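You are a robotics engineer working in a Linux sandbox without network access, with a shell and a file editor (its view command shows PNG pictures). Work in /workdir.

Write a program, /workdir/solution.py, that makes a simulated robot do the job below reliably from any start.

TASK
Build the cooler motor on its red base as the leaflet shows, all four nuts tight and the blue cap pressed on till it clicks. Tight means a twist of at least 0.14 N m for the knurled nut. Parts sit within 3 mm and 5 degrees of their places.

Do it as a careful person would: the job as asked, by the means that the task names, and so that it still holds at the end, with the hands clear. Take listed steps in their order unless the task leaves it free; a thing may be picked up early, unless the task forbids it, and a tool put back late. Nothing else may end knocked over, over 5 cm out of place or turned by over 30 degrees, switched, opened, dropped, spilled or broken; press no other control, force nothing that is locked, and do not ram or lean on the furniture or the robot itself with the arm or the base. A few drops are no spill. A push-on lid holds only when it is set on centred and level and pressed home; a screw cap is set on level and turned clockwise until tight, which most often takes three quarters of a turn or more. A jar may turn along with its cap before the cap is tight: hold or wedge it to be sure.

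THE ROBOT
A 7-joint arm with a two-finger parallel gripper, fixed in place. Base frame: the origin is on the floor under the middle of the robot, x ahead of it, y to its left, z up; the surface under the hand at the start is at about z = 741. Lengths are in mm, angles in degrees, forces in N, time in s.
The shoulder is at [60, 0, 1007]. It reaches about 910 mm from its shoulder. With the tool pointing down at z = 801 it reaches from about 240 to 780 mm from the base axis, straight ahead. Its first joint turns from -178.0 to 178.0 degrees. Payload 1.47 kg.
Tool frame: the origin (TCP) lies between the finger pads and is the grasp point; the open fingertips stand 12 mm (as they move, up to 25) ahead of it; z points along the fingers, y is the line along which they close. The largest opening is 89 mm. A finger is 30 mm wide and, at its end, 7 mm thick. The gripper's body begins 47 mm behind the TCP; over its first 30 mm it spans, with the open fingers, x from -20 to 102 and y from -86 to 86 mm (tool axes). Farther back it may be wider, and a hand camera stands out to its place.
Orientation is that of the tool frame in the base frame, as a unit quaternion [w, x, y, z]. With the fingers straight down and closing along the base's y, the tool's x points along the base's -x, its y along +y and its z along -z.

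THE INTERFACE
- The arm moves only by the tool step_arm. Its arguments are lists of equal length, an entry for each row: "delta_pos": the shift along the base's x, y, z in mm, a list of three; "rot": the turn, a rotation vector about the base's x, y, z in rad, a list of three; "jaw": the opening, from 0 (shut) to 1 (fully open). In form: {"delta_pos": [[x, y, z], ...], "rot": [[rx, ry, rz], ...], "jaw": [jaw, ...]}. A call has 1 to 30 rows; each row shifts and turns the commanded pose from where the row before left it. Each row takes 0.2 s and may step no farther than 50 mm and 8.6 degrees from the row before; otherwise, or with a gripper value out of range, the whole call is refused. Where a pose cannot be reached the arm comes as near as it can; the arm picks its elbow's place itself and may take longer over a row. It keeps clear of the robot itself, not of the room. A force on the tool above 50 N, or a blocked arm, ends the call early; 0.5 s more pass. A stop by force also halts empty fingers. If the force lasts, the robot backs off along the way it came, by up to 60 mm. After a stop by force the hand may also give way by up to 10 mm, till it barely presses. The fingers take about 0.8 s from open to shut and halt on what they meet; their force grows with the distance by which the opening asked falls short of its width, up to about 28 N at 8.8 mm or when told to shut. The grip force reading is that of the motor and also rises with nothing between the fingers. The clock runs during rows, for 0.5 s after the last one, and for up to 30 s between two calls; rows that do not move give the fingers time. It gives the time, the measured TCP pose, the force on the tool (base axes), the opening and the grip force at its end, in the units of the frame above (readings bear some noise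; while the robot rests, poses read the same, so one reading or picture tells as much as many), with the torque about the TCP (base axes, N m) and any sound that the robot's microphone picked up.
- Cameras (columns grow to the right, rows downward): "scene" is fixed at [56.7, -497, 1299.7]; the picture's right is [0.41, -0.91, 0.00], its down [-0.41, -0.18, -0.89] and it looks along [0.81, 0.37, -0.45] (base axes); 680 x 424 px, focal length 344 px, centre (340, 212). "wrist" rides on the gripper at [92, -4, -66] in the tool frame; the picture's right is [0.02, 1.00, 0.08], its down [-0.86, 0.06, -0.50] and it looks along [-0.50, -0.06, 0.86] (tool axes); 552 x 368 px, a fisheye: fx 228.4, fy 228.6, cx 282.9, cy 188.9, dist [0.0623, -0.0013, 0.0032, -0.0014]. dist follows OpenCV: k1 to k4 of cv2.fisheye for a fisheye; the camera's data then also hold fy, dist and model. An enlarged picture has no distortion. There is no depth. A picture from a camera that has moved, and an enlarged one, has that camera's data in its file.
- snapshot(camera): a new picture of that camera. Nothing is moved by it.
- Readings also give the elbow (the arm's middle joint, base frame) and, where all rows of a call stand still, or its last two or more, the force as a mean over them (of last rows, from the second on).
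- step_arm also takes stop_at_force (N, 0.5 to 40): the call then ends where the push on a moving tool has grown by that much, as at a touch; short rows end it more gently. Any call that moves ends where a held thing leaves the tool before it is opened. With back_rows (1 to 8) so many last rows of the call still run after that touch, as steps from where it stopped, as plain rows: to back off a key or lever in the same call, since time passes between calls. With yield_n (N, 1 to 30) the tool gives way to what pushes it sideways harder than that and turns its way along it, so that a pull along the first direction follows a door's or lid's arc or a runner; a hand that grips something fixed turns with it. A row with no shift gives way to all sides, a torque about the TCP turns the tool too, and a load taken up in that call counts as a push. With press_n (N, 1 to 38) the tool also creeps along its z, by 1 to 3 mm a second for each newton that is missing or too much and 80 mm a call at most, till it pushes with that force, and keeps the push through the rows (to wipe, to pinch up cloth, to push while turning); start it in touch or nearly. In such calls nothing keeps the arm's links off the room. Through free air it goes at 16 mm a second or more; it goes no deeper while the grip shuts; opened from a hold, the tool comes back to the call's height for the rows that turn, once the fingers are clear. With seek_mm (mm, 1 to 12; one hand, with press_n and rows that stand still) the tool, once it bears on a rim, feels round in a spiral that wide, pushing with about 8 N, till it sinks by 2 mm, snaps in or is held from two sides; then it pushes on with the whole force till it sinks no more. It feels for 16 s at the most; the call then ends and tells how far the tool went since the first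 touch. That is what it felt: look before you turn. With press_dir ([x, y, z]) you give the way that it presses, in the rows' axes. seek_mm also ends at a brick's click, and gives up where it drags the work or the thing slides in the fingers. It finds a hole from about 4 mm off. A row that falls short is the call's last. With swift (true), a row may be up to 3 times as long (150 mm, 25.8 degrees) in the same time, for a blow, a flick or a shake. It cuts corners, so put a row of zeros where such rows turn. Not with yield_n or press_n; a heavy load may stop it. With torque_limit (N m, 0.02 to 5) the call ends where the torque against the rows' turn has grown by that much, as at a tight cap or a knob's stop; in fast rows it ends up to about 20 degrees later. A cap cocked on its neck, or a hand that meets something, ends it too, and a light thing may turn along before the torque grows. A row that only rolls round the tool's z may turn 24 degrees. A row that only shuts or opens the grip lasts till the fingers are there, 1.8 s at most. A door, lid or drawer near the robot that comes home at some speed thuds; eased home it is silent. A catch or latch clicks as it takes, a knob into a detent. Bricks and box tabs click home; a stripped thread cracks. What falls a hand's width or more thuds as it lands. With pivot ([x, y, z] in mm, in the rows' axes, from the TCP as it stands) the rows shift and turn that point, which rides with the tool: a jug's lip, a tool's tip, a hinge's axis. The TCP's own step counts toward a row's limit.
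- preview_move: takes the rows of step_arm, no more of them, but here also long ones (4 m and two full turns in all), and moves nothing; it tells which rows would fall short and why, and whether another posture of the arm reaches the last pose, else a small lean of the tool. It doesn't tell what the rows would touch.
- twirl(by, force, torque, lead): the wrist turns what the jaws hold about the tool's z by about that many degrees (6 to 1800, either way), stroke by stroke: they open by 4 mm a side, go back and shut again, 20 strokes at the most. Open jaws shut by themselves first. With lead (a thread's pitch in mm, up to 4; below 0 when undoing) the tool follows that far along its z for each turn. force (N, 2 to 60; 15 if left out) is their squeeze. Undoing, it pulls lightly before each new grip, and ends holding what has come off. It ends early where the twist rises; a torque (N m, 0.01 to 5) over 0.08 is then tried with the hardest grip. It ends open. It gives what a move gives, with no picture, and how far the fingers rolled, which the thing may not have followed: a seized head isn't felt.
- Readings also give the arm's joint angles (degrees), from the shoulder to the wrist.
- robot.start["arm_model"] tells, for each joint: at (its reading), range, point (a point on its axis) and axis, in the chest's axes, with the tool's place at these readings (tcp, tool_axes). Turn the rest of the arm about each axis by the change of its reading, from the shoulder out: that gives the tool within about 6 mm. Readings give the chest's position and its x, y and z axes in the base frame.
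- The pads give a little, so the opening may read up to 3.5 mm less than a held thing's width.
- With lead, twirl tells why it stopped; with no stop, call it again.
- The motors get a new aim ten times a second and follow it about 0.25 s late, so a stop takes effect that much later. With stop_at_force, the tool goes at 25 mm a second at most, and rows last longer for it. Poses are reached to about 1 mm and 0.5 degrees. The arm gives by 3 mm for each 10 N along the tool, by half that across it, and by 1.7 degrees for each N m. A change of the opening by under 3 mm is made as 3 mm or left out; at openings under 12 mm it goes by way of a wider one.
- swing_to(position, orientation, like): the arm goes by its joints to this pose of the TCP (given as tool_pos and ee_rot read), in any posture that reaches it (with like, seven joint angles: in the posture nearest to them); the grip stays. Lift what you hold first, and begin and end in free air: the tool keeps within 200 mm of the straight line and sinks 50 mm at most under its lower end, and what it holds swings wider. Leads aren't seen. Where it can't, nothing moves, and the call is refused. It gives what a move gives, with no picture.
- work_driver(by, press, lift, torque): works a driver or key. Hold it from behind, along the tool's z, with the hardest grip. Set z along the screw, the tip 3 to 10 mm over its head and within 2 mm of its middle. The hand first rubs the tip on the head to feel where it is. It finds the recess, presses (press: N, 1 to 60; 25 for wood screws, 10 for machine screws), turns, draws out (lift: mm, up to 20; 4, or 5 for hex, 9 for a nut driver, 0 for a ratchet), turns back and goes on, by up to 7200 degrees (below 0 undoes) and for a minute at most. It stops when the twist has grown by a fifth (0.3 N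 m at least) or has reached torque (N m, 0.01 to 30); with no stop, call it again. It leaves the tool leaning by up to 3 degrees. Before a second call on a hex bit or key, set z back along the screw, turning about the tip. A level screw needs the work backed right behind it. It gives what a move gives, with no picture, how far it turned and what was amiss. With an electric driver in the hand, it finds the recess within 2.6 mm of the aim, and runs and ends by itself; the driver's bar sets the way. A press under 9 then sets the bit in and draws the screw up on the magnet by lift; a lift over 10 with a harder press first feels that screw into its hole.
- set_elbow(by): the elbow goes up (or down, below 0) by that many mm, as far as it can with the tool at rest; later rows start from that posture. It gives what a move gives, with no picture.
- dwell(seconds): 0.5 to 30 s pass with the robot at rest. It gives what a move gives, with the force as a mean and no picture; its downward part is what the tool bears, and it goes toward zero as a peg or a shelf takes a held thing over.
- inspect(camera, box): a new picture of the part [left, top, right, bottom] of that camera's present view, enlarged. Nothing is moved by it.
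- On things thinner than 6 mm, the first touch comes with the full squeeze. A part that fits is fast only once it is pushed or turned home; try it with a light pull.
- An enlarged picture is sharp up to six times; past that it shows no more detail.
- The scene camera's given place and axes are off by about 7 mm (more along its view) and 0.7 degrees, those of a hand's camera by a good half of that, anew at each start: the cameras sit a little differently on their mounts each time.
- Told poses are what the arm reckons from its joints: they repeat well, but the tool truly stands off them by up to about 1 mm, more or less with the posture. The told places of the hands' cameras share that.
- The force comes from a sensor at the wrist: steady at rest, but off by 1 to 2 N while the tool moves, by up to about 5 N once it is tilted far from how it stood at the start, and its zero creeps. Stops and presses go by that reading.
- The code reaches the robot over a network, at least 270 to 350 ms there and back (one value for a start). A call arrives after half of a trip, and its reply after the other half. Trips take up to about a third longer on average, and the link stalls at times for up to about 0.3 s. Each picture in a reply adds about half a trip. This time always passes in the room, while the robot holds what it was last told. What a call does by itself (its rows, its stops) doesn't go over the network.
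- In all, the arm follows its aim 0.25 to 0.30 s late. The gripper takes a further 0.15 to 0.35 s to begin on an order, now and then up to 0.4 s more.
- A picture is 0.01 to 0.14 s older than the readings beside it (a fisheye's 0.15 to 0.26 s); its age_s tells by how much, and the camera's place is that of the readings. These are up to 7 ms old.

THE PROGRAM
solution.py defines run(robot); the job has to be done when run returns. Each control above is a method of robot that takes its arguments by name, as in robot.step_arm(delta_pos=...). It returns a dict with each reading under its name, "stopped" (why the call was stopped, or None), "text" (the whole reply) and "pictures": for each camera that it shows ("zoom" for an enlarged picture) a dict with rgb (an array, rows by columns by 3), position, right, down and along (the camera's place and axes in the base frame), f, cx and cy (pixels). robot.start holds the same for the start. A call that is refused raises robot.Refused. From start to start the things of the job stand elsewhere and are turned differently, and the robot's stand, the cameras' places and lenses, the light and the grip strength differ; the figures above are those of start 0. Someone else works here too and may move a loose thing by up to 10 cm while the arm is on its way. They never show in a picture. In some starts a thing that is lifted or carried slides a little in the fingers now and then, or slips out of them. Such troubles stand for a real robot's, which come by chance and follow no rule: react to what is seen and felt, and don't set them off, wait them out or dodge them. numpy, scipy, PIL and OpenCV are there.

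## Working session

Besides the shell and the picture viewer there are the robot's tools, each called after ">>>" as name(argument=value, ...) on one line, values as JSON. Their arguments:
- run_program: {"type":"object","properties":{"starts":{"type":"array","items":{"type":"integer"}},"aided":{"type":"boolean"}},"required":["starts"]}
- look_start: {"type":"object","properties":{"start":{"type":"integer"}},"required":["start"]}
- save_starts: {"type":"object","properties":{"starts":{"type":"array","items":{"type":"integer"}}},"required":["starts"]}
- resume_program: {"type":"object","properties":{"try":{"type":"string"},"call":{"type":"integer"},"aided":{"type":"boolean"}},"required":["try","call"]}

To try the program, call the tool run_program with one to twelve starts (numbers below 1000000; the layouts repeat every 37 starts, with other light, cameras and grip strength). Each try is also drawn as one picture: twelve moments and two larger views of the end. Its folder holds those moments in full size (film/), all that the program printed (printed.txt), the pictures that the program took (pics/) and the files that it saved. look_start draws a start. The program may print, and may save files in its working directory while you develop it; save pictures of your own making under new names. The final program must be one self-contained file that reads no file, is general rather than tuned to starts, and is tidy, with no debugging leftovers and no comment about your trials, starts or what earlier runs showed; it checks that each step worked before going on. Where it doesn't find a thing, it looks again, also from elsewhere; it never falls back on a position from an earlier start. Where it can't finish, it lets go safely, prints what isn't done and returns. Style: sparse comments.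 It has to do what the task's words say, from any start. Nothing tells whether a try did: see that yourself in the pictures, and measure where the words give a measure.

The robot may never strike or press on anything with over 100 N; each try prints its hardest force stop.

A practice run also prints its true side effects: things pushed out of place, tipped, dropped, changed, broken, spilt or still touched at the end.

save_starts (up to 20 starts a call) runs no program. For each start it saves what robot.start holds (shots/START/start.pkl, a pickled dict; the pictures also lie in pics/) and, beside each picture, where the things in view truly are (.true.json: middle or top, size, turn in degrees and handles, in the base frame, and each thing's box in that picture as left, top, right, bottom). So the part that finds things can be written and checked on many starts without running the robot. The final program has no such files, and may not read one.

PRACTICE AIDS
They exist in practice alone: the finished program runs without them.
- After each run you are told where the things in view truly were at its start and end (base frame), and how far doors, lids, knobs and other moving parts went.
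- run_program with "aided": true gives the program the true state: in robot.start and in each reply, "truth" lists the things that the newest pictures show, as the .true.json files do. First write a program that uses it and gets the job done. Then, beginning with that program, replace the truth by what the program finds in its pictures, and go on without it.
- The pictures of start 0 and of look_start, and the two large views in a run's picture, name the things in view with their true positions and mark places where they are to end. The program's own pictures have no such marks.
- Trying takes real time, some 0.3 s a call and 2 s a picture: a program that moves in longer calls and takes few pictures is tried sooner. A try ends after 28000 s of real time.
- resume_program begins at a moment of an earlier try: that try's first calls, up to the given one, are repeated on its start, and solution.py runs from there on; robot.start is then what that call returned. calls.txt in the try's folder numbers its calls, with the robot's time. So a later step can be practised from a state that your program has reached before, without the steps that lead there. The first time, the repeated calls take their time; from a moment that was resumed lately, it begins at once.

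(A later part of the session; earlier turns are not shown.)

```bash
cd /workdir && cat src/a_geom.py src/c_shapes.py src/f_room.py
```

```text
"""Builds the cooler motor: finds the parts with the wrist camera and fits them in the leaflet's order."""
import contextlib
import copy
from collections import namedtuple
from functools import lru_cache

import cv2
import numpy as np
from scipy import ndimage
from scipy.optimize import least_squares
from scipy.spatial.transform import Rotation

cv2.setNumThreads(1)

UP = np.array([0.0, 0.0, 1.0])
STANDING, ON_SIDE, UPSIDE_DOWN = range(3)


class Trouble(Exception):
    """A step that did not work."""


class Lost(Trouble):
    """Things are not where they were last seen."""


class Short(Trouble):
    """The arm does not reach a pose from its present posture."""


class Stuck(Trouble):
    """A part is on its guide but does not go home."""


# ---------------------------------------------------------------- geometry

def unit(v):
    return v / (np.linalg.norm(v, axis=-1, keepdims=True) + 1e-12)


def norm(v):
    return float(np.linalg.norm(v))


def wrap(angle, period=360.0):
    return (angle + period / 2) % period - period / 2


def turn(axis, degrees):
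    return Rotation.from_rotvec(np.radians(degrees) * np.asarray(axis, float)).as_matrix()


def from_rotvec(w):
    return Rotation.from_rotvec(w).as_matrix()


def rotvec(R):
    return Rotation.from_matrix(R).as_rotvec()


def heading(v):
    return float(np.degrees(np.arctan2(v[1], v[0])))


def along(degrees):
    return np.array([np.cos(np.radians(degrees)), np.sin(np.radians(degrees)), 0.0])


def at_height(p, z):
    return np.array([p[0], p[1], z], float)


def aligning(a, b):
    """The smallest rotation that takes direction a to direction b."""
    w = np.cross(a, b)
    return from_rotvec(unit(w) * np.arctan2(norm(w), a @ b))


def tool_axes(yaw, lean=0.0):
    """Fingers down with the camera towards yaw; lean swings the fingertips towards the camera's side."""
    return turn(UP, yaw) @ turn([0, 1, 0], -lean) @ np.diag([1.0, -1.0, -1.0])


class Pose:
    """Place, axes and scale of a thing."""

    def __init__(self, p, R=None, s=1.0):
        self.p = np.array(p, float)
        self.R = np.eye(3) if R is None else np.array(R, float)
        self.s = s
        self.score = self.share = 0.0

    def __call__(self, points):
        return self.s * np.asarray(points, float) @ self.R.T + self.p

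    def __matmul__(self, other):
        return Pose(self(other.p), self.R @ other.R, self.s * other.s)

    def inverse(self):
        return Pose(-self.R.T @ self.p / self.s, self.R.T, 1 / self.s)

    def shifted(self, d):
        return Pose(self.p + d, self.R, self.s)

    def turned(self, R, about):
        """Turned by R round one of its own points."""
        pivot = self(about)
        return Pose(pivot + R @ (self.p - pivot), R @ self.R, self.s)

    def spun(self, degrees, about=(0, 0, 0), axis=UP):
        return self.turned(turn(axis, degrees), about)

    @property
    def yaw(self):
        return heading(self.R[:, 0])

    @property
    def tilt(self):
        return float(np.degrees(np.arccos(np.clip(self.R[2, 2], -1, 1))))

    @property
    def stance(self):
        return STANDING if self.tilt < 70 else ON_SIDE if self.tilt < 135 else UPSIDE_DOWN

    @property
    def lying(self):
        return self.stance == ON_SIDE


def upright(p, yaw=0.0, s=1.0):
    return Pose(p, turn(UP, yaw), s)


# ---------------------------------------------------------------- the parts, in mm at scale 1

PITCH = 32.0
STUD_TOP = 103.8
SEAT_TOP = 26.1
CORNERS = [(PITCH, PITCH), (-PITCH, PITCH), (-PITCH, -PITCH), (PITCH, -PITCH)]
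DIAGONAL, ACROSS = along(45), along(135)

PLATE_EDGES = repeated(4, line((59.7, -44, 12.3), (59.7, 44, 12.3), (1, 0, 0), RED, 16),
                       ring(15.2, 12.3, RED, (44.5, 44.5), 4, (0, 90)))
STUD_TIPS = repeated(4, ring(1.9, STUD_TOP, ANY, CORNERS[0], 16))

SHAPES = {
    "plate": Shape([PLATE_EDGES, ring(16.6, 26.1, DARK, n=30), ring(19.85, 25.6, BRIGHT, n=30)]),
    "base": Shape([PLATE_EDGES, STUD_TIPS, ring(16.6, 26.1, DARK), ring(19.85, 25.6, BRIGHT)]),
    "stud": Shape([ring(1.9, 0, ANY), ring(2.9, -1.0, ANY)], [(0, 0, 2.9, -14, -2, ANY)], [(0, 0, 1.9, -9, 0)]),
    "shaft": Shape([ring(4.3, 0, ANY), ring(5.82, -1.5, ANY)], solids=[(0, 0, 4.3, -9, 0)]),
    "stand": Shape([ring(33.3, 17.9, RED, n=60), ring(8.6, 17.9, DARK, n=16)]),
    "board": Shape([repeated(2, line((45.7, -85, 9.5), (45.7, 85, 9.5), (1, 0, 0), RED, 30),
                             line((-45, 85.3, 9.5), (45, 85.3, 9.5), (0, 1, 0), RED, 20))]),
    "bearing": Shape([ring(13.0, 9.6, DARK, n=60), ring(8.66, 9.6, BRIGHT), ring(6.0, 8.3, DARK, n=24),
                      ring(15.5, 8.6, BRIGHT, n=24)]),
    "spacer": Shape([ring(3.25, 25.8, DARK), ring(6.15, 26.1, BRIGHT)], [(0, 0, 6.25, 1, 25, ANY)]),
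    "stator": Shape([repeated(4, ring(3.55, 29.0, DARK, CORNERS[0], 20)),
                     repeated(4, line((40.2, -31, 29.0), (40.2, 31, 29.0), (1, 0, 0), ANY, 14)),
                     repeated(4, ring(8.7, 29.0, ANY, (31.5, 31.5), 4, (0, 90)))],
                    solids=[(0, 0, 36.5, 29, 38)]),
    "rotor": Shape([ring(4.3, 128.2, ANY, n=24), ring(5.82, 126.7, ANY, n=24), ring(20.2, 40.9, BRIGHT, n=48),
                    ring(22.4, 37, ANY, n=32)],
                   [(0, 0, 5.85, 42, 125, ANY), (0, 0, 22.4, 19, 35, ANY)], [(0, 0, 5.85, 40, 126), (0, 0, 21, 37, 40.5)]),
    "bracket": Shape([repeated(4, ring(3.5, 4.8, NOT_RED, CORNERS[0], 16)),
                      repeated(4, ring(8.4, 5.5, RED, CORNERS[0], 14, (-60, 150))),
                      repeated(4, *[line(22 * DIAGONAL + k * 6.95 * ACROSS + 5.5 * UP,
                                         38 * DIAGONAL + k * 6.95 * ACROSS + 5.5 * UP, k * ACROSS, RED, 5) for k in (1, -1)]),
                      ring(16.85, 13.5, DARK), ring(20.05, 13.1, RED)], solids=[(0, 0, 20.2, 5, 13)]),
    "nut": Shape([ring(8.8, 11.85, BRIGHT, n=50), ring(3.25, 11.0, DARK, n=24)]),
    "sleeve": Shape([ring(6.1, 16.55, DARK), ring(6.87, 17.3, ANY), ring(9.2, 16.8, ANY), ring(9.2, 0.2, DARK, n=24)],
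                    [(0, 0, 9.2, 1, 16, DARK)], [(0, 0, 9.2, 0, 16)]),
    "fan": Shape([ring(6.0, 20.1, DARK), ring(49.9, 2.5, BRIGHT, n=64), ring(14.3, 20.7, BRIGHT),
                  repeated(8, *[line((20, k * 1.05, 10.5), (48, k * 1.05, 10.5), (0, k, 0), BRIGHT, 4) for k in (1, -1)])]),
    "cap": Shape([ring(9.1, 15.6, BRIGHT), ring(10.7, 11.5, ANY), ring(10.6, 0.4, BLUE)],
                 [(0, 0, 10.7, 1, 11, BLUE)], [(0, 0, 10.6, 0, 11.5), (0, 0, 9.1, 0, 15.6)]),
}

# width: where it is gripped; grip: the fingertips' height on it; period: its symmetry, 0 if it is round.
Part = namedtuple("Part", "count radius height width grip period")
PARTS = {
    "board": Part(1, 97, 20, 0, 0, 180),
    "stand": Part(1, 33.5, 18, 0, 0, 0),
    "fan": Part(1, 50, 20.8, 29, 12.5, 45),
    "stator": Part(1, 54, 41, 80.4, 11, 90),
    "bracket": Part(1, 54, 13.6, 40.4, 7, 90),
    "rotor": Part(1, 22.5, 128.2, 11.7, 93, 0),
    "bearing": Part(2, 15.3, 9.75, 30.5, 4, 0),
    "nut": Part(4, 10, 11.85, 19.3, 4.5, 0),
    "cap": Part(1, 10.7, 18, 21.4, 3, 0),
    "spacer": Part(8, 6.3, 26.6, 12.3, 15, 0),
    "sleeve": Part(1, 9.2, 17.3, 18.4, 6, 0),
}
BOARD_TOP = 9.6
PLATE_TOP = 12.7


def roller(r, z0, z1, sign):
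    """The outline of a cylinder that is seen from the side."""
    ends = [ring(r, z, sign, n=20) for z in (z0, z1)]
    ends[0][:, 6:9], ends[1][:, 6:9] = -UP, UP
    middle = (z0 + z1) / 2
    return Shape(ends, [(0, 0, r, z0, middle, sign), (0, 0, r, middle, z1, sign)], [(0, 0, r, z0, z1)], soft=True)


# Parts that can lie on their side: tilt and height of the axis, and where along it the lowest finger corner goes.
Lying = namedtuple("Lying", "shape tilt height corner")
LYING = {
    "rotor": Lying(Shape([ring(22.4, 19.3, ANY), ring(21.2, 40.3, ANY), ring(21.2, 16, ANY, n=20),
                          ring(5.82, 127, ANY, n=14), ring(5.82, 1.2, ANY, n=10)],
                         [(0, 0, 3.3, 46, 84, BRIGHT), (0, 0, 3.3, 84, 126, BRIGHT), (0, 0, 22.4, 19, 37, ANY)],
                         [(0, 0, 22.4, 19.3, 37), (0, 0, 21.2, 16, 40.3), (0, 0, 5.82, 126, 127), (0, 0, 5.82, 1.2, 16)], soft=True),
                   100.3, 28.4, 68),
    "spacer": Lying(roller(5.6, 0.3, 26.3, BRIGHT), 90, 6.25, 18.5),
    "sleeve": Lying(Shape([roller(9.2, 0.4, 16.9, ANY).edges],
                          [(0, 0, 9.2, 0.4, 8.6, ANY), (0, 0, 9.2, 8.6, 16.9, ANY), (0, 0, 13, 3, 14, DARK),
                           (0, 0, 5.3, 6, 8.6, BRIGHT), (0, 0, 5.3, 8.6, 11, BRIGHT)],
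                          [(0, 0, 9.2, 0.4, 3), (0, 0, 9.2, 14.3, 16.9)], soft=True), 90, 9.2, 16),
    "nut": Lying(roller(9.2, 0.3, 11.6, YELLOW), 90, 9.6, 11),
    "cap": Lying(roller(10.2, 0.3, 15.8, BLUE), 90, 10.7, 11.5),
}
UPTURNED_CAP = Lying(Shape([ring(5.85, 0.9, DARK, n=60), ring(6.7, 0, ANY, n=20), ring(10.45, 0.8, BLUE)],
                           [(0, 0, 10.5, 1, 11, BLUE)]), 180, 17.8, 0)


def resting(kind, stance):
    return (Lying(SHAPES[kind], 0, 0, 0), LYING.get(kind), UPTURNED_CAP)[stance]


def shape_of(kind, pose):
    return resting(kind, pose.stance).shape


# The leaflet's steps, with heights of each part's underside above that of the base: where it meets its guide (mouth),
# where it is surely on it (caught), how far it is led by the fingers (release) and where it ends (home).
Step = namedtuple("Step", "kind guide mouth caught release home")
SHAFT_TOP = 148.3
STEPS = {
    "lower bearing": Step("bearing", "seat", SEAT_TOP, 25.3, 23.0, 18.3),
    "lower spacer": Step("spacer", "stud", STUD_TOP, 98.0, 19.0, PLATE_TOP),
    "stator": Step("stator", "seat", 92.4, 86.0, 27.9, 27.9),
    "rotor": Step("rotor", "seat", 52.0, 24.0, 20.1, 20.1),
    "upper spacer": Step("spacer", "stud", STUD_TOP, 98.0, 56.9, 56.9),
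    "bracket": Step("bracket", "shaft", SHAFT_TOP, 98.0, 83.4, 83.4),
    "upper bearing": Step("bearing", "shaft", SHAFT_TOP, 146.7, 142.0, 89.3),
    "nut": Step("nut", "stud", STUD_TOP, 98.5, 95.5, 89.2),
    "sleeve": Step("sleeve", "shaft", SHAFT_TOP, 145.0, 99.2, 99.2),
    "fan": Step("fan", "shaft", SHAFT_TOP, 145.0, 116.2, 116.2),
    "cap": Step("cap", "shaft", SHAFT_TOP, 147.0, 141.0, 136.8),
}

# ---------------------------------------------------------------- room for the hand

def box_points(low, high, step):
    axes = [np.linspace(a, b, int(np.ceil((b - a) / step)) + 1) for a, b in zip(low, high)]
    points = np.stack(np.meshgrid(*axes), -1).reshape(-1, 3)
    return points[((points == low) | (points == high)).any(1)]


@lru_cache(maxsize=64)
def hand_points(width):
    body = [((-21, -52, -85), (28, 52, -47)), ((-38, -50, -155), (38, 50, -85)), ((-58, -18, -123), (-33, 18, -84))]
    return np.vstack([box_points(low, high, 8) for low, high in hand_boxes(width)]
                     + [box_points(np.array(low, float), np.array(high, float), 13) for low, high in body])


def hand_balls(tool, width, mount):
    """The hand, its camera and the forearm as rows of centre and radius."""
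    hand = tool(hand_points(round(width)))
    housing = mount([0, 0, -13])
    balls = [(*tool(housing), 20), (*tool([0, 0, -175]), 48)]
    balls += [(*tool(housing + t * (np.array([35, 0, -125]) - housing)), 11) for t in (0.35, 0.6, 0.85)]
    flange = tool([0, 0, -247])
    inward = SHOULDER - flange
    wrist = flange + 76 * unit(inward - (inward @ tool.R[:, 2]) * tool.R[:, 2])
    balls += [(*flange, 55), (*wrist, 62), (*tool([0, 0, -210]), 46)]
    balls += [(*(wrist + k * unit(SHOULDER - wrist)), 58) for k in (60, 120, 180)]
    return np.vstack([np.c_[hand, np.zeros(len(hand))], balls])


def lowest_corner(tool, width):
    return tool([[x, 0, finger_tip(width)] for x in (-15, 15)])[:, 2].min()


def side_gaps(balls, columns):
    """From each ball's centre to each column that stands on the table (rows of x, y, radius and top)."""
    return np.hypot(balls[:, :1] - columns[:, 0], balls[:, 1:2] - columns[:, 1]) - columns[:, 2]


def clearance(balls, columns):
    """The smallest gap between them, up to 15 mm."""
    low, high = (balls[:, :3] - balls[:, 3:]).min(0) - 15, (balls[:, :3] + balls[:, 3:]).max(0) + 15
    outside = np.maximum(low[:2] - columns[:, :2], columns[:, :2] - high[:2]).max(1)
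    columns = columns[(columns[:, 3] > low[2]) & (outside < columns[:, 2])]
    if not len(columns):
        return 15.0
    side, over = side_gaps(balls, columns), balls[:, 2:3] - columns[:, 3]
    gap = np.where((side > 0) & (over > 0), np.hypot(side, over), np.maximum(side, over))
    return float(min(15.0, (gap - balls[:, 3:]).min()))


def drum_columns(kind, pose):
    """The thick part of a lying rotor."""
    if kind != "rotor" or not pose.lying:
        return []
    centre, across = pose([0, 0, 28.5]), unit(np.cross(UP, pose.R[:, 2]))
    return [(*(centre + y * across)[:2], 13 * pose.s, centre[2] + 22.5 * pose.s) for y in (-11, 0, 11)]


def columns_of(kind, pose):
    part = PARTS[kind]
    if pose.tilt > 20:
        r = (7 if kind == "rotor" else part.radius) * pose.s
        axis = pose(np.linspace(0 * UP, part.height * UP, int(part.height / 8) + 2))
        return [(x, y, r, z + r) for x, y, z in axis] + drum_columns(kind, pose)
    local = {
        "board": [(x, y, 12, 10) for x in np.linspace(-36, 36, 5) for y in np.linspace(-76, 76, 10)]
                 + [(x, y, 3, 20) for x in (-23.5, 23.5) for y in (-63, -21, 21, 63)],
        "rotor": [(0, 0, 22.5, 41), (0, 0, 7, 128)],
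        "fan": [(0, 0, 50, 10.5), (0, 0, 15, 21)],
        "stator": [(0, 0, 41, 41)] + [(x * 0.75, y * 0.75, 20, 29) for x, y in CORNERS],
        "bracket": [(0, 0, 21, 14)] + [(x * k, y * k, 9, 6) for x, y in CORNERS for k in (0.65, 1)],
    }.get(kind, [(0, 0, part.radius, part.height)])
    return [(*pose([x, y, z])[:2], r * pose.s, pose([x, y, z])[2]) for x, y, r, z in local]


def motor_columns(base, done):
    """What stands on the base's plate after these steps."""
    local = [(0, 0, 20, SEAT_TOP)] + [(x, y, 3.5, STUD_TOP) for x, y in CORNERS]
    local += [(x, y, r, top) for x, y in CORNERS for name, r, top in
              (("lower spacer", 7, 40), ("stator", 12, 57), ("upper spacer", 7, 84), ("bracket", 10, 101)) if name in done]
    local += [(0, 0, r, top) for name, r, top in
              (("stator", 44, 69), ("rotor", 10, 149), ("bracket", 36, 99), ("fan", 51, 137)) if name in done]
    return [(*base([x, y, z])[:2], r * base.s, base([x, y, z])[2]) for x, y, r, z in local]


def leaflet_columns(ends):
    """The card leans back by about 30 degrees from its foot."""
    if ends is None:
        return []
    back = np.cross(unit(ends[1] - ends[0]), UP)
    stairs = 0.6 * np.arange(1, 18) ** 2
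    return [(*(foot + (near + 13) * back)[:2], 16, foot[2] + 1.8 * far)
            for foot in np.linspace(*ends, 22) for near, far in zip(stairs, stairs[1:])]
```

```bash
cd /workdir && sed -n 288,650p src/g_job.py
```

```text
    def find_askew(self, kind, point, radius, depths, enough):
        """Adds a part that rests on something near the point, unless it is on its guide."""
        outward, views = azimuth(point), []
        for side in (0, 90):
            self.travel(self.viewpoint(point + side * along(outward + 110) + 190 * UP, tool_axes(outward)))
            views.append(self.arm.look(point, radius))
        pose = fit_askew(views, kind, point, depths, self.scale)
        note("askew " + kind, views[0], SHAPES[kind], pose, Pose(point))
        note("askew " + kind, views[1], SHAPES[kind], pose, Pose(point))
        twist = abs(wrap(pose.yaw - self.base.yaw, 90)) if PARTS[kind].period == 90 else 0
        on_guide = norm((pose(SHAPES[kind].middle) - self.base.p)[:2]) < 4 and twist < 5 and pose.tilt < 10
        if pose.score > enough and not on_guide and pose.stance == STANDING and colour_fits(views[0], kind, pose):
            self.things.append(Thing(kind, pose))

    def look_again(self, wanted):
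        """Surveys the table; for a part that doesn't show, tries the nearest miss, the motor and the table's margins."""
        views, earlier = self.survey(), [thing for thing in self.things if thing.kind != wanted]
        self.things, self.misses = [], []
        self.find_parts(views, earlier)
        if self.loose(wanted):
            return
        misses = [thing.pose for thing in self.misses if thing.kind == wanted]
        if misses:
            point = max(misses, key=lambda pose: pose.score * pose.share)(SHAPES[wanted].middle)
            self.find_askew(wanted, point, PARTS[wanted].radius + PARTS[wanted].height / 2 + 15, range(-18, 7, 6), 0.45)
        if not self.loose(wanted) and wanted in ("stator", "rotor", "bracket"):
            self.find_askew(wanted, self.axis(None, 105), 95, range(-25, 36, 15), SEEN)
        if not self.loose(wanted):
            self.find_parts(self.survey(MARGINS))
        self.refuted = []

    def square_axes(self):
        """The upright tool, turned so that it fits between the studs."""
        outward = azimuth(self.base.p)
        return tool_axes(outward + wrap(self.base.yaw - outward, 90))

    def touch_seat(self):
        """The table's height, from a light touch on the rim of the bearing seat; None if that is not what was touched."""
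        arm, width = self.arm, 28 * self.scale
        arm.jaw = width / FULL_OPEN
        self.hover(self.square_axes())
        rim = self.axis(None, SEAT_TOP) - self.square_axes() @ (AHEAD, 0, finger_tip(width))
        self.travel(Pose(rim + 7 * UP, self.square_axes()))
        touched = arm.feel(rim - 7 * UP, 4, 1.5)
        error = arm.push(4, rim[2] - 8) - rim[2] if touched else None
        arm.follow(self.overhead(arm.aim))
        log("touch error", error)
        return self.table + error if touched and abs(error) < 3 else None

    def prepare(self):
        """Finds the base, calibrates the camera on it and finds the parts."""
        arm = self.arm
        arm.mount, arm.slant = arm.told_mount, (0, 0)
        tiles = self.survey()
        base = self.find_base(tiles, (0.96, 1, 1.04))
        outward, views, mounts = azimuth(base.p), [], []
        for out, side, up, spin, lean in CALIBRATION:
            p = base.p + out * along(outward) + side * along(outward + 90) + up * UP
            R = tool_axes(outward, lean) @ turn(UP, -spin)
            while stretch(p, R) > 625:
                p -= 5 * along(outward)
            arm.unwind(p, R)
            arm.weigh()
            views.append(arm.look(base([0, 0, 50]), 95))
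            mounts.append(arm.tool.inverse() @ views[-1].tool @ arm.told_mount)
        told = Pose(np.mean([m.p for m in mounts], axis=0), Rotation.from_matrix([m.R for m in mounts]).mean().as_matrix())
        for view in views + tiles:
            view.tool = view.tool @ arm.told_mount @ told.inverse()
        arm.told_mount = told
        keep("calibration", views)
        arm.mount, arm.slant, self.base = calibrate(views, told, base)
        self.table, self.scale = self.base.p[2], self.base.s
        arm.mount, arm.slant, self.base = calibrate(views, told, self.base, self.touch_seat())
        self.table, self.scale = self.base.p[2], self.base.s
        tiles = [view.corrected(arm.mount, arm.slant) for view in tiles]
        self.leaflet = find_leaflet(tiles, self.table)
        log("leaflet", None if self.leaflet is None else self.leaflet[:, :2].round().tolist())
        self.find_parts(tiles)


# ---------------------------------------------------------------- taking and setting down loose parts

# offset: where along the tool's x the part is held; purpose: to "fit" it, to "move" it or to "right" it;
# rise: how much higher than usual the fingers stay.
Grasp = namedtuple("Grasp", "yaw lean offset width purpose rise", defaults=[0])

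# Leans of the tool, each with how far it may then be spun from the outward direction.
LEANS = [(lean, 55) for lean in (12, 20, 28, 35, 41, 47, 53)] + [(lean, 150) for lean in (15, -15, 28, -28)]


def opening(width):
    return min(FULL_OPEN, width + 8.5)


class Handling(Bench):
    def holding(self):
        return self.load is not None and -3.5 < self.arm.width - self.load.width < 2.5

    def grasp_pose(self, thing, grasp):
        kind, part, R = thing.kind, PARTS[thing.kind], tool_axes(grasp.yaw, grasp.lean)
        if thing.pose.lying:
            floor = thing.pose.p[2] - LYING[kind].height * self.scale
            spot = thing.pose([0, 0, LYING[kind].corner if grasp.purpose == "right" else part.height / 2])
            spot = at_height(spot, floor + (4 if kind == "rotor" else 1.3))
        elif thing.pose.stance == UPSIDE_DOWN:
            spot = thing.pose([0, 0, part.height - 2])
        else:
            spot = thing.pose([0, 0, 1.5 if grasp.lean and kind in ("bearing", "nut", "cap", "sleeve") else part.grip])
        slope = np.sin(np.radians(grasp.lean))
        spot += (15 * abs(slope) + grasp.offset * slope + grasp.rise) * UP
        return Pose(spot - R @ [grasp.offset, 0, finger_tip(grasp.width)], R)

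    def righting(self, thing):
        """The grasps for a quarter turn towards upright. They need distance, and a lying part's top to face the robot."""
        part, reach = PARTS[thing.kind], at_height(thing.pose.p - SHOULDER, 0)
        if thing.kind not in ("rotor", "cap") and thing.pose.R[:, 2] @ reach > 0:
            thing.pose = thing.pose.spun(180, (0, 0, part.height / 2))
        yaws = [heading(-thing.pose.R[:, 2])] if thing.pose.lying else heading(reach) + np.arange(-40, 41, 20)
        grasps = [Grasp(yaw, 55, -15 if thing.pose.lying else -11, part.width * self.scale, "right") for yaw in yaws]
        places = [self.grasp_pose(thing, grasp).p for grasp in grasps]
        return [grasp for grasp, p in zip(grasps, places)
                if abs(wrap(grasp.yaw - azimuth(p))) < 50 and norm((p - SHOULDER)[:2]) > 560]

    def grasp_choices(self, thing):
        """Groups of grasps, the most wanted group first."""
        kind, part, outward = thing.kind, PARTS[thing.kind], azimuth(thing.pose.p)
        width = part.width * self.scale

        def group(yaws, lean, offsets, width=width, purpose="move", spin=150, rise=0):
            return [Grasp(yaw, lean, offset, width, purpose, rise)
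                    for yaw in yaws if abs(wrap(yaw - outward)) <= spin for offset in offsets]

        tilt, sides = thing.pose.tilt, heading(thing.pose.R[:, 2]) + np.array([0, 180])
        if thing.pose.stance != STANDING:
            yield self.righting(thing)
        if thing.pose.lying:
            ends, length = [] if kind == "rotor" else sides + 90, part.height * self.scale
            yield group(sides, 0, [0])
            yield group(sides, 0, [-9, 9]) + group(ends, 0, [0, -11, 11], length)
            yield group(sides, 0, [-length / 2 - 8, length / 2 + 8] * (kind != "rotor"))
            faces, depth = [(sides, width), (ends, length)], min(9, 0.9 * part.radius)
        else:
            any_yaw, purpose = outward + np.arange(-150, 151, 10), "fit" if tilt < 4 else "move"
            square = thing.pose.yaw + np.arange(0, 360, 90 if kind == "stator" else 45)
            if purpose == "move" and kind in ("bracket", "fan"):
                rise = -15 * np.sin(np.radians(tilt))
                yield group(sides[:1], -tilt, [0], rise=rise) + group(sides[1:], tilt, [0], rise=rise)
            yield group(square if part.period else any_yaw, 0, [AHEAD * (kind in ("bearing", "stator"))], purpose=purpose)
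            yield group([] if part.period else any_yaw, 0, [-11, 11])
            faces, depth = [(square if kind == "stator" else any_yaw, width)], 5
        # Leaning fingers take the part at their lower corner, or else as far from it as leaves them deep enough.
        for higher in (0, depth):
            for lean, spin in LEANS:
                offset = np.sign(lean) * np.clip(higher / np.sin(np.radians(abs(lean))) - 15, -12.5, 11)
                yield [grasp for yaws, across in faces for grasp in group(yaws, lean, [offset], across, spin=spin)]

    def room_for(self, tool, width, columns):
        """The gap round the open hand at this pose; far below zero if the arm can't lift anything from there."""
        if max(stretch(tool.p, tool.R), stretch(tool.p + 75 * UP, tool.R)) > 638:
            return -100.0
        return clearance(hand_balls(tool, opening(width), self.arm.mount), columns)

    def plan_grasp(self, thing):
        """Ways to take the thing, as (merit, thing, grasp)."""
        columns = np.array([*self.columns(thing), *drum_columns(thing.kind, thing.pose)])
        top = thing.pose([0, 0, PARTS[thing.kind].height])
        for margin, rise in [(2.5, 0)] + [(-1, rise) for rise in range(0, 19, 3)]:
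            for group in self.grasp_choices(thing):
                plans = []
                for grasp in group:
                    grasp = grasp._replace(purpose="move", rise=grasp.rise + rise) if rise else grasp
                    tool = self.grasp_pose(thing, grasp)
                    gap = self.room_for(tool, grasp.width, columns[columns[:, 3] > lowest_corner(tool, grasp.width) - 0.5])
                    if gap > margin:
                        sight = np.linspace(top, tool(self.arm.mount.p), 16)[2:]
                        view = clearance(np.c_[sight, np.full(len(sight), 6)], columns)
                        cost = abs(wrap(grasp.yaw - azimuth(tool.p))) / 40 + abs(grasp.lean)
                        cost += 100 * abs(tool.R[:, 1] @ thing.pose.R[:, 2] * thing.pose.R[2, 2])
                        cost += (grasp.purpose == "move") * (15 + 0.7 * thing.pose.tilt + 50 * rise) - 250 * self.on_base(top)
                        cost += sum(12 - abs(wrap(grasp.yaw - yaw, 180)) / 9 for yaw in self.failures(thing.kind, thing.pose))
                        plans.append((min(gap, 12) + 0.5 * min(view, 2) - cost - thing.pose.tilt, thing, grasp))
                if plans:
                    return plans
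        return []

    def spot(self, thing, reach, above=None):
        """Takes a close look at a loose part and corrects its pose; with a view from above, its height as well."""
        part, pose, shape = PARTS[thing.kind], thing.pose, shape_of(thing.kind, thing.pose)
        view = self.arm.look(pose([0, 0, part.height * 0.55]), max(part.radius, part.height * 0.5) + 4 + reach)
        turns = np.arange(-6, 7, 3) if (part.period or pose.lying) and reach > 3 else [0]
        _, found = search(view, shape, [pose.spun(a, shape.middle) for a in turns], reach)
        _, found = search(view, shape, [found], 1.5)
        found = fit([view], shape, found, [3, 3, 0, 0, 0, 5, 0], reach=0.5 + part.radius / 40)
        note("spot " + thing.kind, view, shape, found, pose)
        if found.score < SEEN:
            raise Lost(f"the {thing.kind} is not where it was")
        if above is not None and not pose.lying:
            found = fit([above, view], shape, found.shifted((pose.p - found.p) * 0.7), [3, 3, 2, 0, 0, 2, 0], reach=1.5)
            log("   joint", (found.p - pose.p) @ view.tool.R, found.score)
        thing.pose = found
        return view

    def in_hand(self, held, reach=1.0, tilts=(0,)):
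        """The held part's pose in the tool frame, as the camera sees it."""
        part, tool = PARTS[self.load.kind], self.arm.tool
        view = self.arm.look((tool @ held)([0, 0, part.height * 0.55]), max(part.radius, part.height * 0.55) + 8 + reach)
        shape, grip = self.load.shape, held.inverse()([0, 0, 20]) * UP
        sigma, fits = [reach, 1, reach, 0.2, reach, 1 if part.period else 0, 0], []
        for depth in np.arange(0, reach, 1.5):
            guesses = [view.tool @ held.spun(a, grip, (0, 1, 0)).shifted(depth * UP) for a in tilts]
            fits.append(fit([view], shape, search(view, shape, guesses, reach)[1], sigma, view.tool.R))
            fits[-1].score -= 0.02 * max(0.0, norm(fits[-1](grip) - view.tool(held(grip))) - 6)
        found = max(fits, key=lambda pose: pose.score)
        note("hand " + self.load.kind, view, shape, found, view.tool @ held)
        seen = view.tool.inverse() @ found
        seen.score = found.score
        return seen

    def check_load(self):
        """Follows a part that has slid in the fingers; tells whether it has."""
        load = self.load
        if not self.holding():
            raise Lost(f"the {load.kind} slipped out of the fingers")
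        seen = self.in_hand(load.seen)
        marks = load.shape.edges[:, :3]
        if seen.score < 0.75 * load.seen.score or np.abs(seen(marks) - load.seen(marks)).max() > 1.2:
            seen = max(seen, self.in_hand(load.seen, 9, range(-56, 57, 4)), key=lambda pose: pose.score)
            log("SLID", seen.p - load.seen.p, np.degrees(rotvec(seen.R @ load.seen.R.T)), seen.score, load.seen.score)
            if seen.score < 0.2 * load.seen.score:
                raise Trouble(f"the {load.kind} has shifted in the fingers")
            if seen.score > max(SEEN, 0.5 * load.seen.score):
                load.pose, load.seen = seen @ load.seen.inverse() @ load.pose, seen
                return True
        return False

    def pick(self, thing, grasp):
        """Takes the thing; tells whether it is held as planned, which it isn't if it rested on another thing."""
        arm, kind, part, before = self.arm, thing.kind, PARTS[thing.kind], thing.pose
        log("pick", kind, thing.pose.p, round(thing.pose.tilt), *grasp)
        self.refuted.append((kind, thing.middle, grasp.yaw))
        arm.jaw = opening(grasp.width) / FULL_OPEN
        self.travel(self.viewpoint(thing.middle, tool_axes(grasp.yaw, grasp.lean)))
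        above = self.spot(thing, 8)
        turned = np.degrees(rotvec(thing.pose.R @ before.R.T)[2])
        tool = self.grasp_pose(thing, grasp._replace(yaw=grasp.yaw + turned))
        self.travel(tool.shifted(max(part.height - part.grip + 8, 27) * UP))
        early = arm.tool.p[2] - tool.p[2] if arm.feel(tool.p, 5, 4) else 0
        if early > 22:
            raise Lost(f"something is in the way of the {kind}")
        held, shape, exact = arm.tool.inverse() @ thing.pose, shape_of(kind, thing.pose), False
        if early > 3:
            arm.lift(2.5)
        else:
            with contextlib.suppress(Lost):
                held, exact = self.spot(thing, 3, above).tool.inverse() @ thing.pose, True
        if thing.pose.lying or kind == "stator":
            across = held.R[:, np.abs(held.R[1]).argmax()]
            held = held.turned(aligning(across, unit(across * (0, 1, 0))), shape.middle)
        held.p[1] -= held(shape.middle)[1]
        self.load = Thing(kind, held)
        self.load.width, self.load.stance = grasp.width, thing.pose.stance
        self.things.remove(thing)
        arm.grip(0)
        log("grip", "INEXACT" * (not exact), early, arm.width, arm.reply["grasp_force"], arm.force, held.p)
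        if not self.holding():
            self.let_go()
            raise Lost(f"the fingers did not close on the {kind}")
        self.load.seen = self.in_hand(held)
        self.refuted.pop()
        return exact

    def fetch(self, kind):
        """Ends with the upright hand on an upright part of this kind; awkward or lying parts are moved first."""
        for _ in range(6):
            plans = [plan for thing in self.loose(kind) for plan in self.plan_grasp(thing)]
            if not plans:
                raise Lost(f"no {kind} is found within reach")
            _, thing, grasp = max(plans, key=lambda plan: plan[0])
            purpose = grasp.purpose if self.pick(thing, grasp) else "move"
            if purpose == "fit":
                return
            self.set_down(thing.pose.stance - (purpose == "right"))
        raise Trouble(f"the {kind} would not stand up")

    def free_places(self, kind, far):
        """Open places on the table within easy reach, the best first."""
        columns, radii = self.columns(), range(600, 701, 25) if far else range(440, 661, 25)
        places = np.array([at_height(SHOULDER + r * along(a), self.table) for r in radii for a in range(-45, 46, 3)])
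        places = places[places[:, 0] > 450]
        gaps = side_gaps(places, columns) - 0.5 * (columns[:, 3] - self.table)
        room = 100 if kind == "rotor" else PARTS[kind].radius + 35
        merit = np.minimum(gaps.min(1), room) - 0.06 * np.linalg.norm(places - self.arm.tool.p, axis=1)
        return [places[i] for i in np.argsort(-merit)[:30] if gaps[i].min() > room - 30]

    def plan_set_down(self, stance):
        """The tool's pose at which the load rests in its stand or on a free place; if not upright, ready to be righted."""
        load, kind, held = self.load, self.load.kind, self.load.pose
        stands = self.loose("stand") if kind == "rotor" and stance == STANDING else []
        rest, to_right = resting(kind, stance), stance == load.stance != STANDING
        axis = self.arm.aim.R @ held.R[:, 2]
        side = heading(axis) if abs(axis[2]) < 0.85 else self.arm.aim.yaw + 180
        R0 = aligning(axis, turn(UP, side) @ turn((0, 1, 0), rest.tilt) @ UP) @ self.arm.aim.R
        columns, best = self.columns(*stands), (-50.0, None)
        for place in [stand.pose.p + UP for stand in stands] or self.free_places(kind, to_right):
            for spin in range(-150, 151, 10):
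                R = turn(UP, azimuth(place) + spin - heading(R0[:, 0])) @ R0
                tool = Pose(place + rest.height * self.scale * UP - R @ held.p, R)
                tool = tool.shifted(at_height(place - (tool @ held)([0, 0, PARTS[kind].height / 2]), 0))
                gap = self.room_for(tool, load.width, columns)
                merit = min(gap, 10) - abs(wrap(tool.yaw - self.arm.aim.yaw)) / 200 - abs(spin) / 100
                if to_right and gap > 0:
                    thing = Thing(kind, tool @ held)
                    rooms = [min(self.room_for(self.grasp_pose(thing, grasp), grasp.width, columns), 10)
                             - abs(wrap(grasp.yaw - azimuth(place))) / 15 for grasp in self.righting(thing)]
                    merit += max(rooms + [-10]) - 10
                if gap > 0 and merit > best[0]:
                    best = merit, tool
            if best[0] > 5:
                break
        if best[1] is None:
            raise Trouble(f"there is no place to set the {kind} down")
        return best[1]

    def set_down(self, stance):
        arm, load = self.arm, self.load
        into_stand = load.kind == "rotor" and stance == STANDING
        over = (32 if into_stand else 20) * UP
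        tool = self.plan_set_down(stance)
        self.carry(tool.shifted(over))
        with contextlib.suppress(Trouble):
            for _ in range(3 if load.kind == "rotor" or load.stance != ON_SIDE else 0):
                if not self.check_load():
                    break
                tool = self.plan_set_down(stance)
                self.carry(tool.shifted(over))
        for nudge in [(0, 0, 0)] + into_stand * [r * along(tool.yaw + a) for r in (3.5, 7) for a in (0, 180, 90, 270)]:
            if arm.width < 2.5:
                raise Lost(f"the {load.kind} slipped out of the fingers")
            if any(nudge):
                arm.follow(Pose(at_height(arm.aim.p, tool.p[2]) + over, tool.R), tool.shifted(over + nudge))
            arm.feel(tool.p + nudge - 24 * UP, 3, 2.5)
            log("set down", (tool @ load.pose).p, arm.tool.p - tool.p, arm.reply["joint angles"], arm.force)
            if arm.tool.p[2] < tool.p[2] + 8:
                break
        self.let_go()
        self.things.append(Thing(load.kind, tool @ load.pose))
        if into_stand:
            with contextlib.suppress(Short):
                arm.go(arm.aim.p - 50 * tool.R[:, 2], step=20)

    def let_go(self):
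        self.arm.grip(min(FULL_OPEN, max(self.arm.width, self.load.width) + 7))
        self.load = None


# ---------------------------------------------------------------- building the motor

PRESS = 42.0  # N
TIGHT = 0.14  # N m
PRESSED = ("bearing", "cap")
NUT_GRIP = 6.0
STROKE = 160.0
```

```bash
cd /workdir && cat src/d_arm.py; cat dev/nn.py dev/notes.py dev/inj2.py dev/mk.sh
```

```text
# ---------------------------------------------------------------- the arm

SHOULDER = np.array([60.0, 0.0, 1007.0])
FULL_OPEN = 88.7
GIVE = 0.7  # mm that the arm yields for each newton from below


def azimuth(p):
    return heading(p - SHOULDER)


def stretch(p, R):
    """How far the wrist is from the shoulder at this tool pose; the straight arm measures 649 mm."""
    d = p - 247 * R[:, 2] - SHOULDER
    axial = d @ R[:, 2]
    return float(np.hypot(axial, norm(d - axial * R[:, 2]) - 76))


def lean_and_yaw(pose):
    lean = aligning(-UP, pose.R[:, 2])
    outward = azimuth(pose.p)
    return rotvec(lean), outward + wrap(heading(lean.T @ pose.R[:, 0]) - outward)


def within_reach(pose):
    while stretch(pose.p, pose.R) > 639:
        pose = pose.shifted(-2 * along(azimuth(pose.p)))
    return pose


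def path(start, goal, step, ease=True):
    """Poses along a straight line; the yaw never passes the wrist's end stop."""
    (lean0, yaw0), (lean1, yaw1) = lean_and_yaw(start), lean_and_yaw(goal)
    rows = max(norm(goal.p - start.p) / step, np.hypot(yaw1 - yaw0, np.degrees(norm(lean1 - lean0))) / 7, 0.01)
    speeds = np.ones(int(np.ceil(rows)))
    if ease and rows * step > 8:
        speeds = np.r_[0.3, 0.7, np.ones(int(np.ceil(max(rows - 2, 0)))), 0.65, 0.3, 0.05]
    return [Pose(start.p + t * (goal.p - start.p),
                 from_rotvec(lean0 + t * (lean1 - lean0)) @ tool_axes(yaw0 + t * (yaw1 - yaw0)))
            for t in np.cumsum(speeds) / speeds.sum()]


def roll(start, yaw, p, rate=23.0):
    """Poses that turn the upright tool round its own axis to this yaw, while it goes to p."""
    by = yaw - lean_and_yaw(start)[1]
    return [Pose(start.p + t * (p - start.p), start.R @ turn(UP, -t * by))
            for t in np.linspace(0, 1, int(abs(by) / rate) + 2)[1:]]


def slanted(pose, slant):
    """The true pose of a tool that leans by slant (degrees, round its outward and sideways axes) more than it reads."""
    return Pose(pose.p, from_rotvec(turn(UP, azimuth(pose.p)) @ np.radians([*slant, 0])) @ pose.R)


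def camera_pose(picture):
    axes = np.array([picture["right"], picture["down"], picture["along"]]).T
    return Pose(picture["position"], Rotation.from_matrix(axes).as_matrix())


class Arm:
    def __init__(self, robot):
        self.robot, self.slant, self.sounds = robot, (0, 0), ""
        self.read(robot.start)
        self.aim, self.samples, self.zero = self.tool, 1, self.force
        self.jaw = min(1.0, self.width / FULL_OPEN)
        self.lens = robot.snapshot(camera="wrist")["pictures"]["wrist"]
        self.told_mount = self.mount = self.tool.inverse() @ camera_pose(self.lens)

    def call(self, control, **arguments):
        try:
            return getattr(self.robot, control)(**arguments)
        except self.robot.Refused as refusal:
            raise Trouble(f"{control} was refused: {refusal}") from None

    def read(self, reply):
        w, x, y, z = reply["ee_rot"]
        self.tool = slanted(Pose(reply["tool_pos"], Rotation.from_quat([x, y, z, w]).as_matrix()), self.slant)
        self.width = reply["grip_width"]
        self.force = np.array(reply["wrist_force"], float)
        self.twist = reply["torque"][2]
        self.sounds += str(reply.get("heard") or "")
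        self.reply = reply
        return reply

    def lost_aim(self):
        self.aim, self.samples = self.tool, 0

    def rows(self, poses, touching=False, **options):
        """Runs through the poses; the aim is kept in step with where the arm lands on average."""
        for i in range(0, len(poses), 30):
            chain = [self.aim] + poses[i:i + 30]
            reply = self.read(self.call(
                "step_arm",
                delta_pos=[(b.p - a.p).round(5).tolist() for a, b in zip(chain, chain[1:])],
                rot=[rotvec(b.R @ a.R.T).round(7).tolist() for a, b in zip(chain, chain[1:])],
                jaw=[self.jaw] * (len(chain) - 1), **options))
            self.aim = chain[-1]
            if reply["stopped"] and "stop_at_force" in options:
                nearest = min(chain, key=lambda pose: norm(pose.p - self.tool.p))
                self.aim, self.samples = Pose(at_height(nearest.p, self.tool.p[2]), nearest.R), min(self.samples, 1)
                break
            if reply["stopped"] or norm(self.tool.p - self.aim.p) > 20 + norm(self.force):
                self.lost_aim()
                break
            if not options and not touching and norm(chain[-1].p - chain[0].p) > 10:
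                self.samples = min(self.samples + 1, 6)
                self.aim = Pose(self.aim.p + (self.tool.p - self.aim.p) / self.samples,
                                from_rotvec(rotvec(self.tool.R @ self.aim.R.T) / self.samples) @ self.aim.R)
        return reply["stopped"]

    def follow(self, *goals, step=45, through=()):
        """Straight moves through free air, from one pose to the next; through are rows that come before them."""
        poses, carrying = [self.aim, *through], self.jaw == 0 and self.width > 2.5
        for goal in goals:
            poses += path(poses[-1], goal, min(step, 28) if carrying else step)
        stopped = self.rows(poses[1:] + poses[-1:])
        for _ in range(3):
            if not stopped and 1.5 < norm(self.tool.p - goal.p) < 25:
                self.lost_aim()
                stopped = self.rows(path(self.aim, goal, step) + [goal])
        if stopped and "left the tool" in stopped:
            log("SLIP", carrying, self.tool.p, goal.p)
            if carrying:
                raise Lost("the part slipped out of the fingers")
            self.follow(*goals, step=step)
        elif stopped:
            raise Trouble(f"the arm was {stopped}")
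        elif norm(self.tool.p - goal.p) > 5 or norm(rotvec(self.tool.R @ goal.R.T)) > 0.06:
            self.lost_aim()
            raise Short("the arm does not reach its goal")
        self.zero = self.force

    def go(self, p, R=None, step=45):
        self.follow(Pose(p, self.aim.R if R is None else R), step=step)

    def lift(self, by, step=20):
        self.follow(within_reach(self.aim.shifted(by * UP)), step=step)

    def feel(self, p, force, step=3.0):
        """A slow move that ends at a touch; tells whether it did."""
        return bool(self.rows(path(self.aim, Pose(p, self.aim.R), step, ease=False), stop_at_force=force))

    def push(self, force, floor, home=None):
        """Bears down until the tool is at floor or pushes this hard, then eases off; gives the height reached.

        Under load the arm also yields outwards, so the aim is led inwards to keep the side force near zero.
        With home, the tool steers for that point once it is in touch, and stops early when it stalls there.
        """
        reach = self.aim.p - SHOULDER
        lead, stuck = along(heading(reach)) * (reach[2] - 50) / norm(reach[:2]), 0.7
        for _ in range(40):
            load, height = self.force - self.zero, self.tool.p[2]
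            if load[2] > force - 1 or height < floor + 0.3:
                break
            aside = 0.3 * load
            if home is not None and load[2] > 4:
                if load[2] > 25 and stuck > 0.95 and height < home[2] + 0.8:
                    break
                aside += 0.8 * (1 if load[2] < 13 else 1 - stuck) * (home - self.tool.p)
            step = float(np.clip(GIVE * (force - load[2]), 1.2, 6 if load[2] > 8 else 4))
            if self.rows([self.aim.shifted(at_height(aside, 0) + step * (stuck * lead - UP))] * 2):
                break
            stuck = float(np.clip(1 - (height - self.tool.p[2]) / step, 0.2, 1))
            log("   push", self.force - self.zero, self.tool.p, self.aim.p - self.tool.p)
        reached = self.tool.p
        self.rows(path(self.aim, Pose(reached, self.aim.R), 10, ease=False), touching=True)
        return reached[2]

    def grip(self, width):
        self.jaw = float(np.clip(width / FULL_OPEN, 0, 1))
        self.rows([self.aim])
        return self.width

    def weigh(self):
        self.read(self.call("dwell", seconds=0.5))
        return self.force

    def unwind(self, p, R):
        """Goes by the joints into the plain posture, with the elbow up."""
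        outward = azimuth(p)
        x, y, z, w = Rotation.from_matrix(R).as_quat().tolist()
        like = [outward, 20, 0, 90, 0, 70, outward - lean_and_yaw(Pose(p, R))[1]]
        self.read(self.call("swing_to", position=np.asarray(p, float).tolist(), orientation=[w, x, y, z], like=like))
        self.aim, self.samples = slanted(Pose(p, R), self.slant), 3
        if self.reply["stopped"] or norm(self.tool.p - p) > 3:
            self.lost_aim()

    def look(self, point, radius):
        """An enlarged picture of a ball round the point."""
        lens = self.lens
        centre = (self.tool @ self.mount).inverse()(point)
        side = aligning(UP, unit(centre))
        q = centre + radius * np.array([along(a) for a in range(0, 360, 30)]) @ side.T
        theta = np.arctan2(np.hypot(q[:, 0], q[:, 1]), q[:, 2])
        bent = theta * (1 + sum(k * theta ** (2 * i + 2) for i, k in enumerate(lens["dist"])))
        uv = unit(q[:, :2]) * bent[:, None] * (lens["f"], lens["fy"]) + (lens["cx"], lens["cy"])
        size = np.array(lens["rgb"].shape[1::-1])
        low = np.clip(uv.min(0), 0, size - 24)
        high = np.clip(uv.max(0), low + 24, size)
        reply = self.call("inspect", camera="wrist", box=[int(round(v)) for v in (*low, *high)])
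        picture = reply["pictures"]["zoom"]
        tool = slanted(camera_pose(picture) @ self.told_mount.inverse(), self.slant)
        return View(picture, tool, self.mount, self.width)

exec(open('/workdir/dev/notes.py').read())
ims=[]
for a in sys.argv[1:]:
    r,s,ids=a.split(':'); N=stream(f'/workdir/runs/{r}_start{s}/notes.pkl')
    for i in map(int,ids.split(',')):
        tag,v,d,f,g=N[i]; sh=object.__new__(Shape); sh.__dict__.update(d); im=draw(V_(v),sh,P_(f),300,True)
        cv2.putText(im,'%s:%d %s %.2f'%(s,i,tag,f['score']),(4,14),0,0.45,(255,255,0),1); ims.append(im)
sheet(ims,min(len(ims),5))
exec(open('/workdir/dev/common.py').read())
def V_(v):
    p=dict(v['pic'])
    if p['rgb'].ndim<3: p['rgb']=cv2.imdecode(p['rgb'],1)
    return View(p,P_(v['tool']),P_(v['mount']),v['w'])
def stream(f):
    f=open(glob.glob(f)[0],'rb'); out=[]
    while True:
        try: x=pickle.load(f)
        except Exception: return out
        out+=x if isinstance(x,list) else [x]
def load_notes(run):
    N=stream(f'/workdir/runs/{run}/notes.pkl'); out=[]
    for tag,v,sh,f,g in N:
        s=object.__new__(Shape); s.__dict__.update(sh)
        fo=P_(f); fo.score=f.get('score',0)
        out.append((tag,V_(v),s,fo,P_(g)))
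    return out
if __name__=='__main__' and len(sys.argv)>2 and sys.argv[0].endswith('notes.py'):
    N=load_notes(sys.argv[1]); ids=[int(a) for a in sys.argv[2:]]
    ims=[]
    for i in ids:
        tag,v,s,f,g=N[i]; im=draw(v,s,f,500 if len(ids)<=3 else 380,True)
        cv2.putText(im,'%d %s %.2f'%(i,tag,f.score),(4,14),0,0.45,(255,255,0),1); ims.append(im)
    sheet(ims,min(len(ids),4))
def load_kept(run):
    K=stream(f'/workdir/runs/{run}/kept.pkl')
    return [(t,[V_(v) for v in vs]) for t,vs in K]
def dec(x):
    if isinstance(x,tuple) and len(x)==2 and isinstance(x[0],str) and x[0] in ('P','T'):
        o=object.__new__(Pose if x[0]=='P' else Thing); o.__dict__.update({k:dec(v) for k,v in x[1].items()}); return o
    if isinstance(x,list): return [dec(v) for v in x]
    return x
def load_job(run,i=0):
    st=pickle.load(open(f'/workdir/runs/{run}/states.pkl','rb')); st=st[sorted(st)[i]]
    job=object.__new__(Job); job.refuted=[]; job.arm=object.__new__(Arm)
    job.arm.mount,job.arm.told_mount=dec(st.pop('mounts')); job.arm.slant=st.pop('slant',(0,0)); job.__dict__.update({k:dec(v) for k,v in st.items()})
    return job
QUOTA={'cap':2,'sleeve':1}
class Inject(Spy):
    """Opens the fingers at a random moment of a carry, to exercise the recovery."""
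    job=None; left=None; cur=None
    def step_arm(s,**k):
        f=Spy.__getattr__(s,'step_arm'); job=Inject.job; n=len(k['jaw'])
        if job is None or job.load is None or job.load.seen is None or k['jaw'][0]>0: return f(**k)
        if s.cur is not job.load:
            s.cur=job.load; s.left=int(RNG.integers(3,14)) if QUOTA.get(job.load.kind,0)>0 and job.load.pose.tilt>175 and job.load.stance==0 else None
        if s.left is None or 'stop_at_force' in k: return f(**k)
        if s.left>=n-1: s.left=max(0,s.left-n); return f(**k)
        i=s.left; s.left=None; m=min(n,i+4); w=min(1,(job.arm.width+7)/88.7)
        log('INJECT',job.load.kind); QUOTA[job.load.kind]-=1
        o=f(delta_pos=k['delta_pos'][:m]+[[0,0,0]]*2*(m<i+4 and m<29),rot=k['rot'][:m]+[[0,0,0]]*2*(m<i+4 and m<29),jaw=[0]*i+[w]*(m-i)+[w]*2*(m<i+4 and m<29))
        o=f(delta_pos=[[0,0,0]],rot=[[0,0,0]],jaw=[0]); o['stopped']='the held thing left the tool'
        return o
_init=Bench.__init__
def init(self,robot):
    global RNG
    RNG=np.random.default_rng(int(abs(robot.start['pictures']['scene']['position'][0])*1000+robot.start['time']*10))
    _init(self,Inject(robot.r)); Inject.job=self
Bench.__init__=init
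TRIES=7
TRIES=14
_fetch=Handling.fetch; NONE=[0]
def fetch(self,kind):
    try: _fetch(self,kind); NONE[0]=0
    except Lost as e:
        NONE[0]+='within reach' in str(e)
        if NONE[0]>=3: raise Stuck('given up: '+str(e))
        raise
Handling.fetch=fetch
#!/bin/bash
# usage: mk.sh LAST [RESUME_RUN] [EXTRA_FILE]
cd /workdir; (cat src/*.py dev/tail.py $3; echo "LAST=$1; RESUME='/workdir/runs/$2'") > solution.py; python3 -m py_compile solution.py
```

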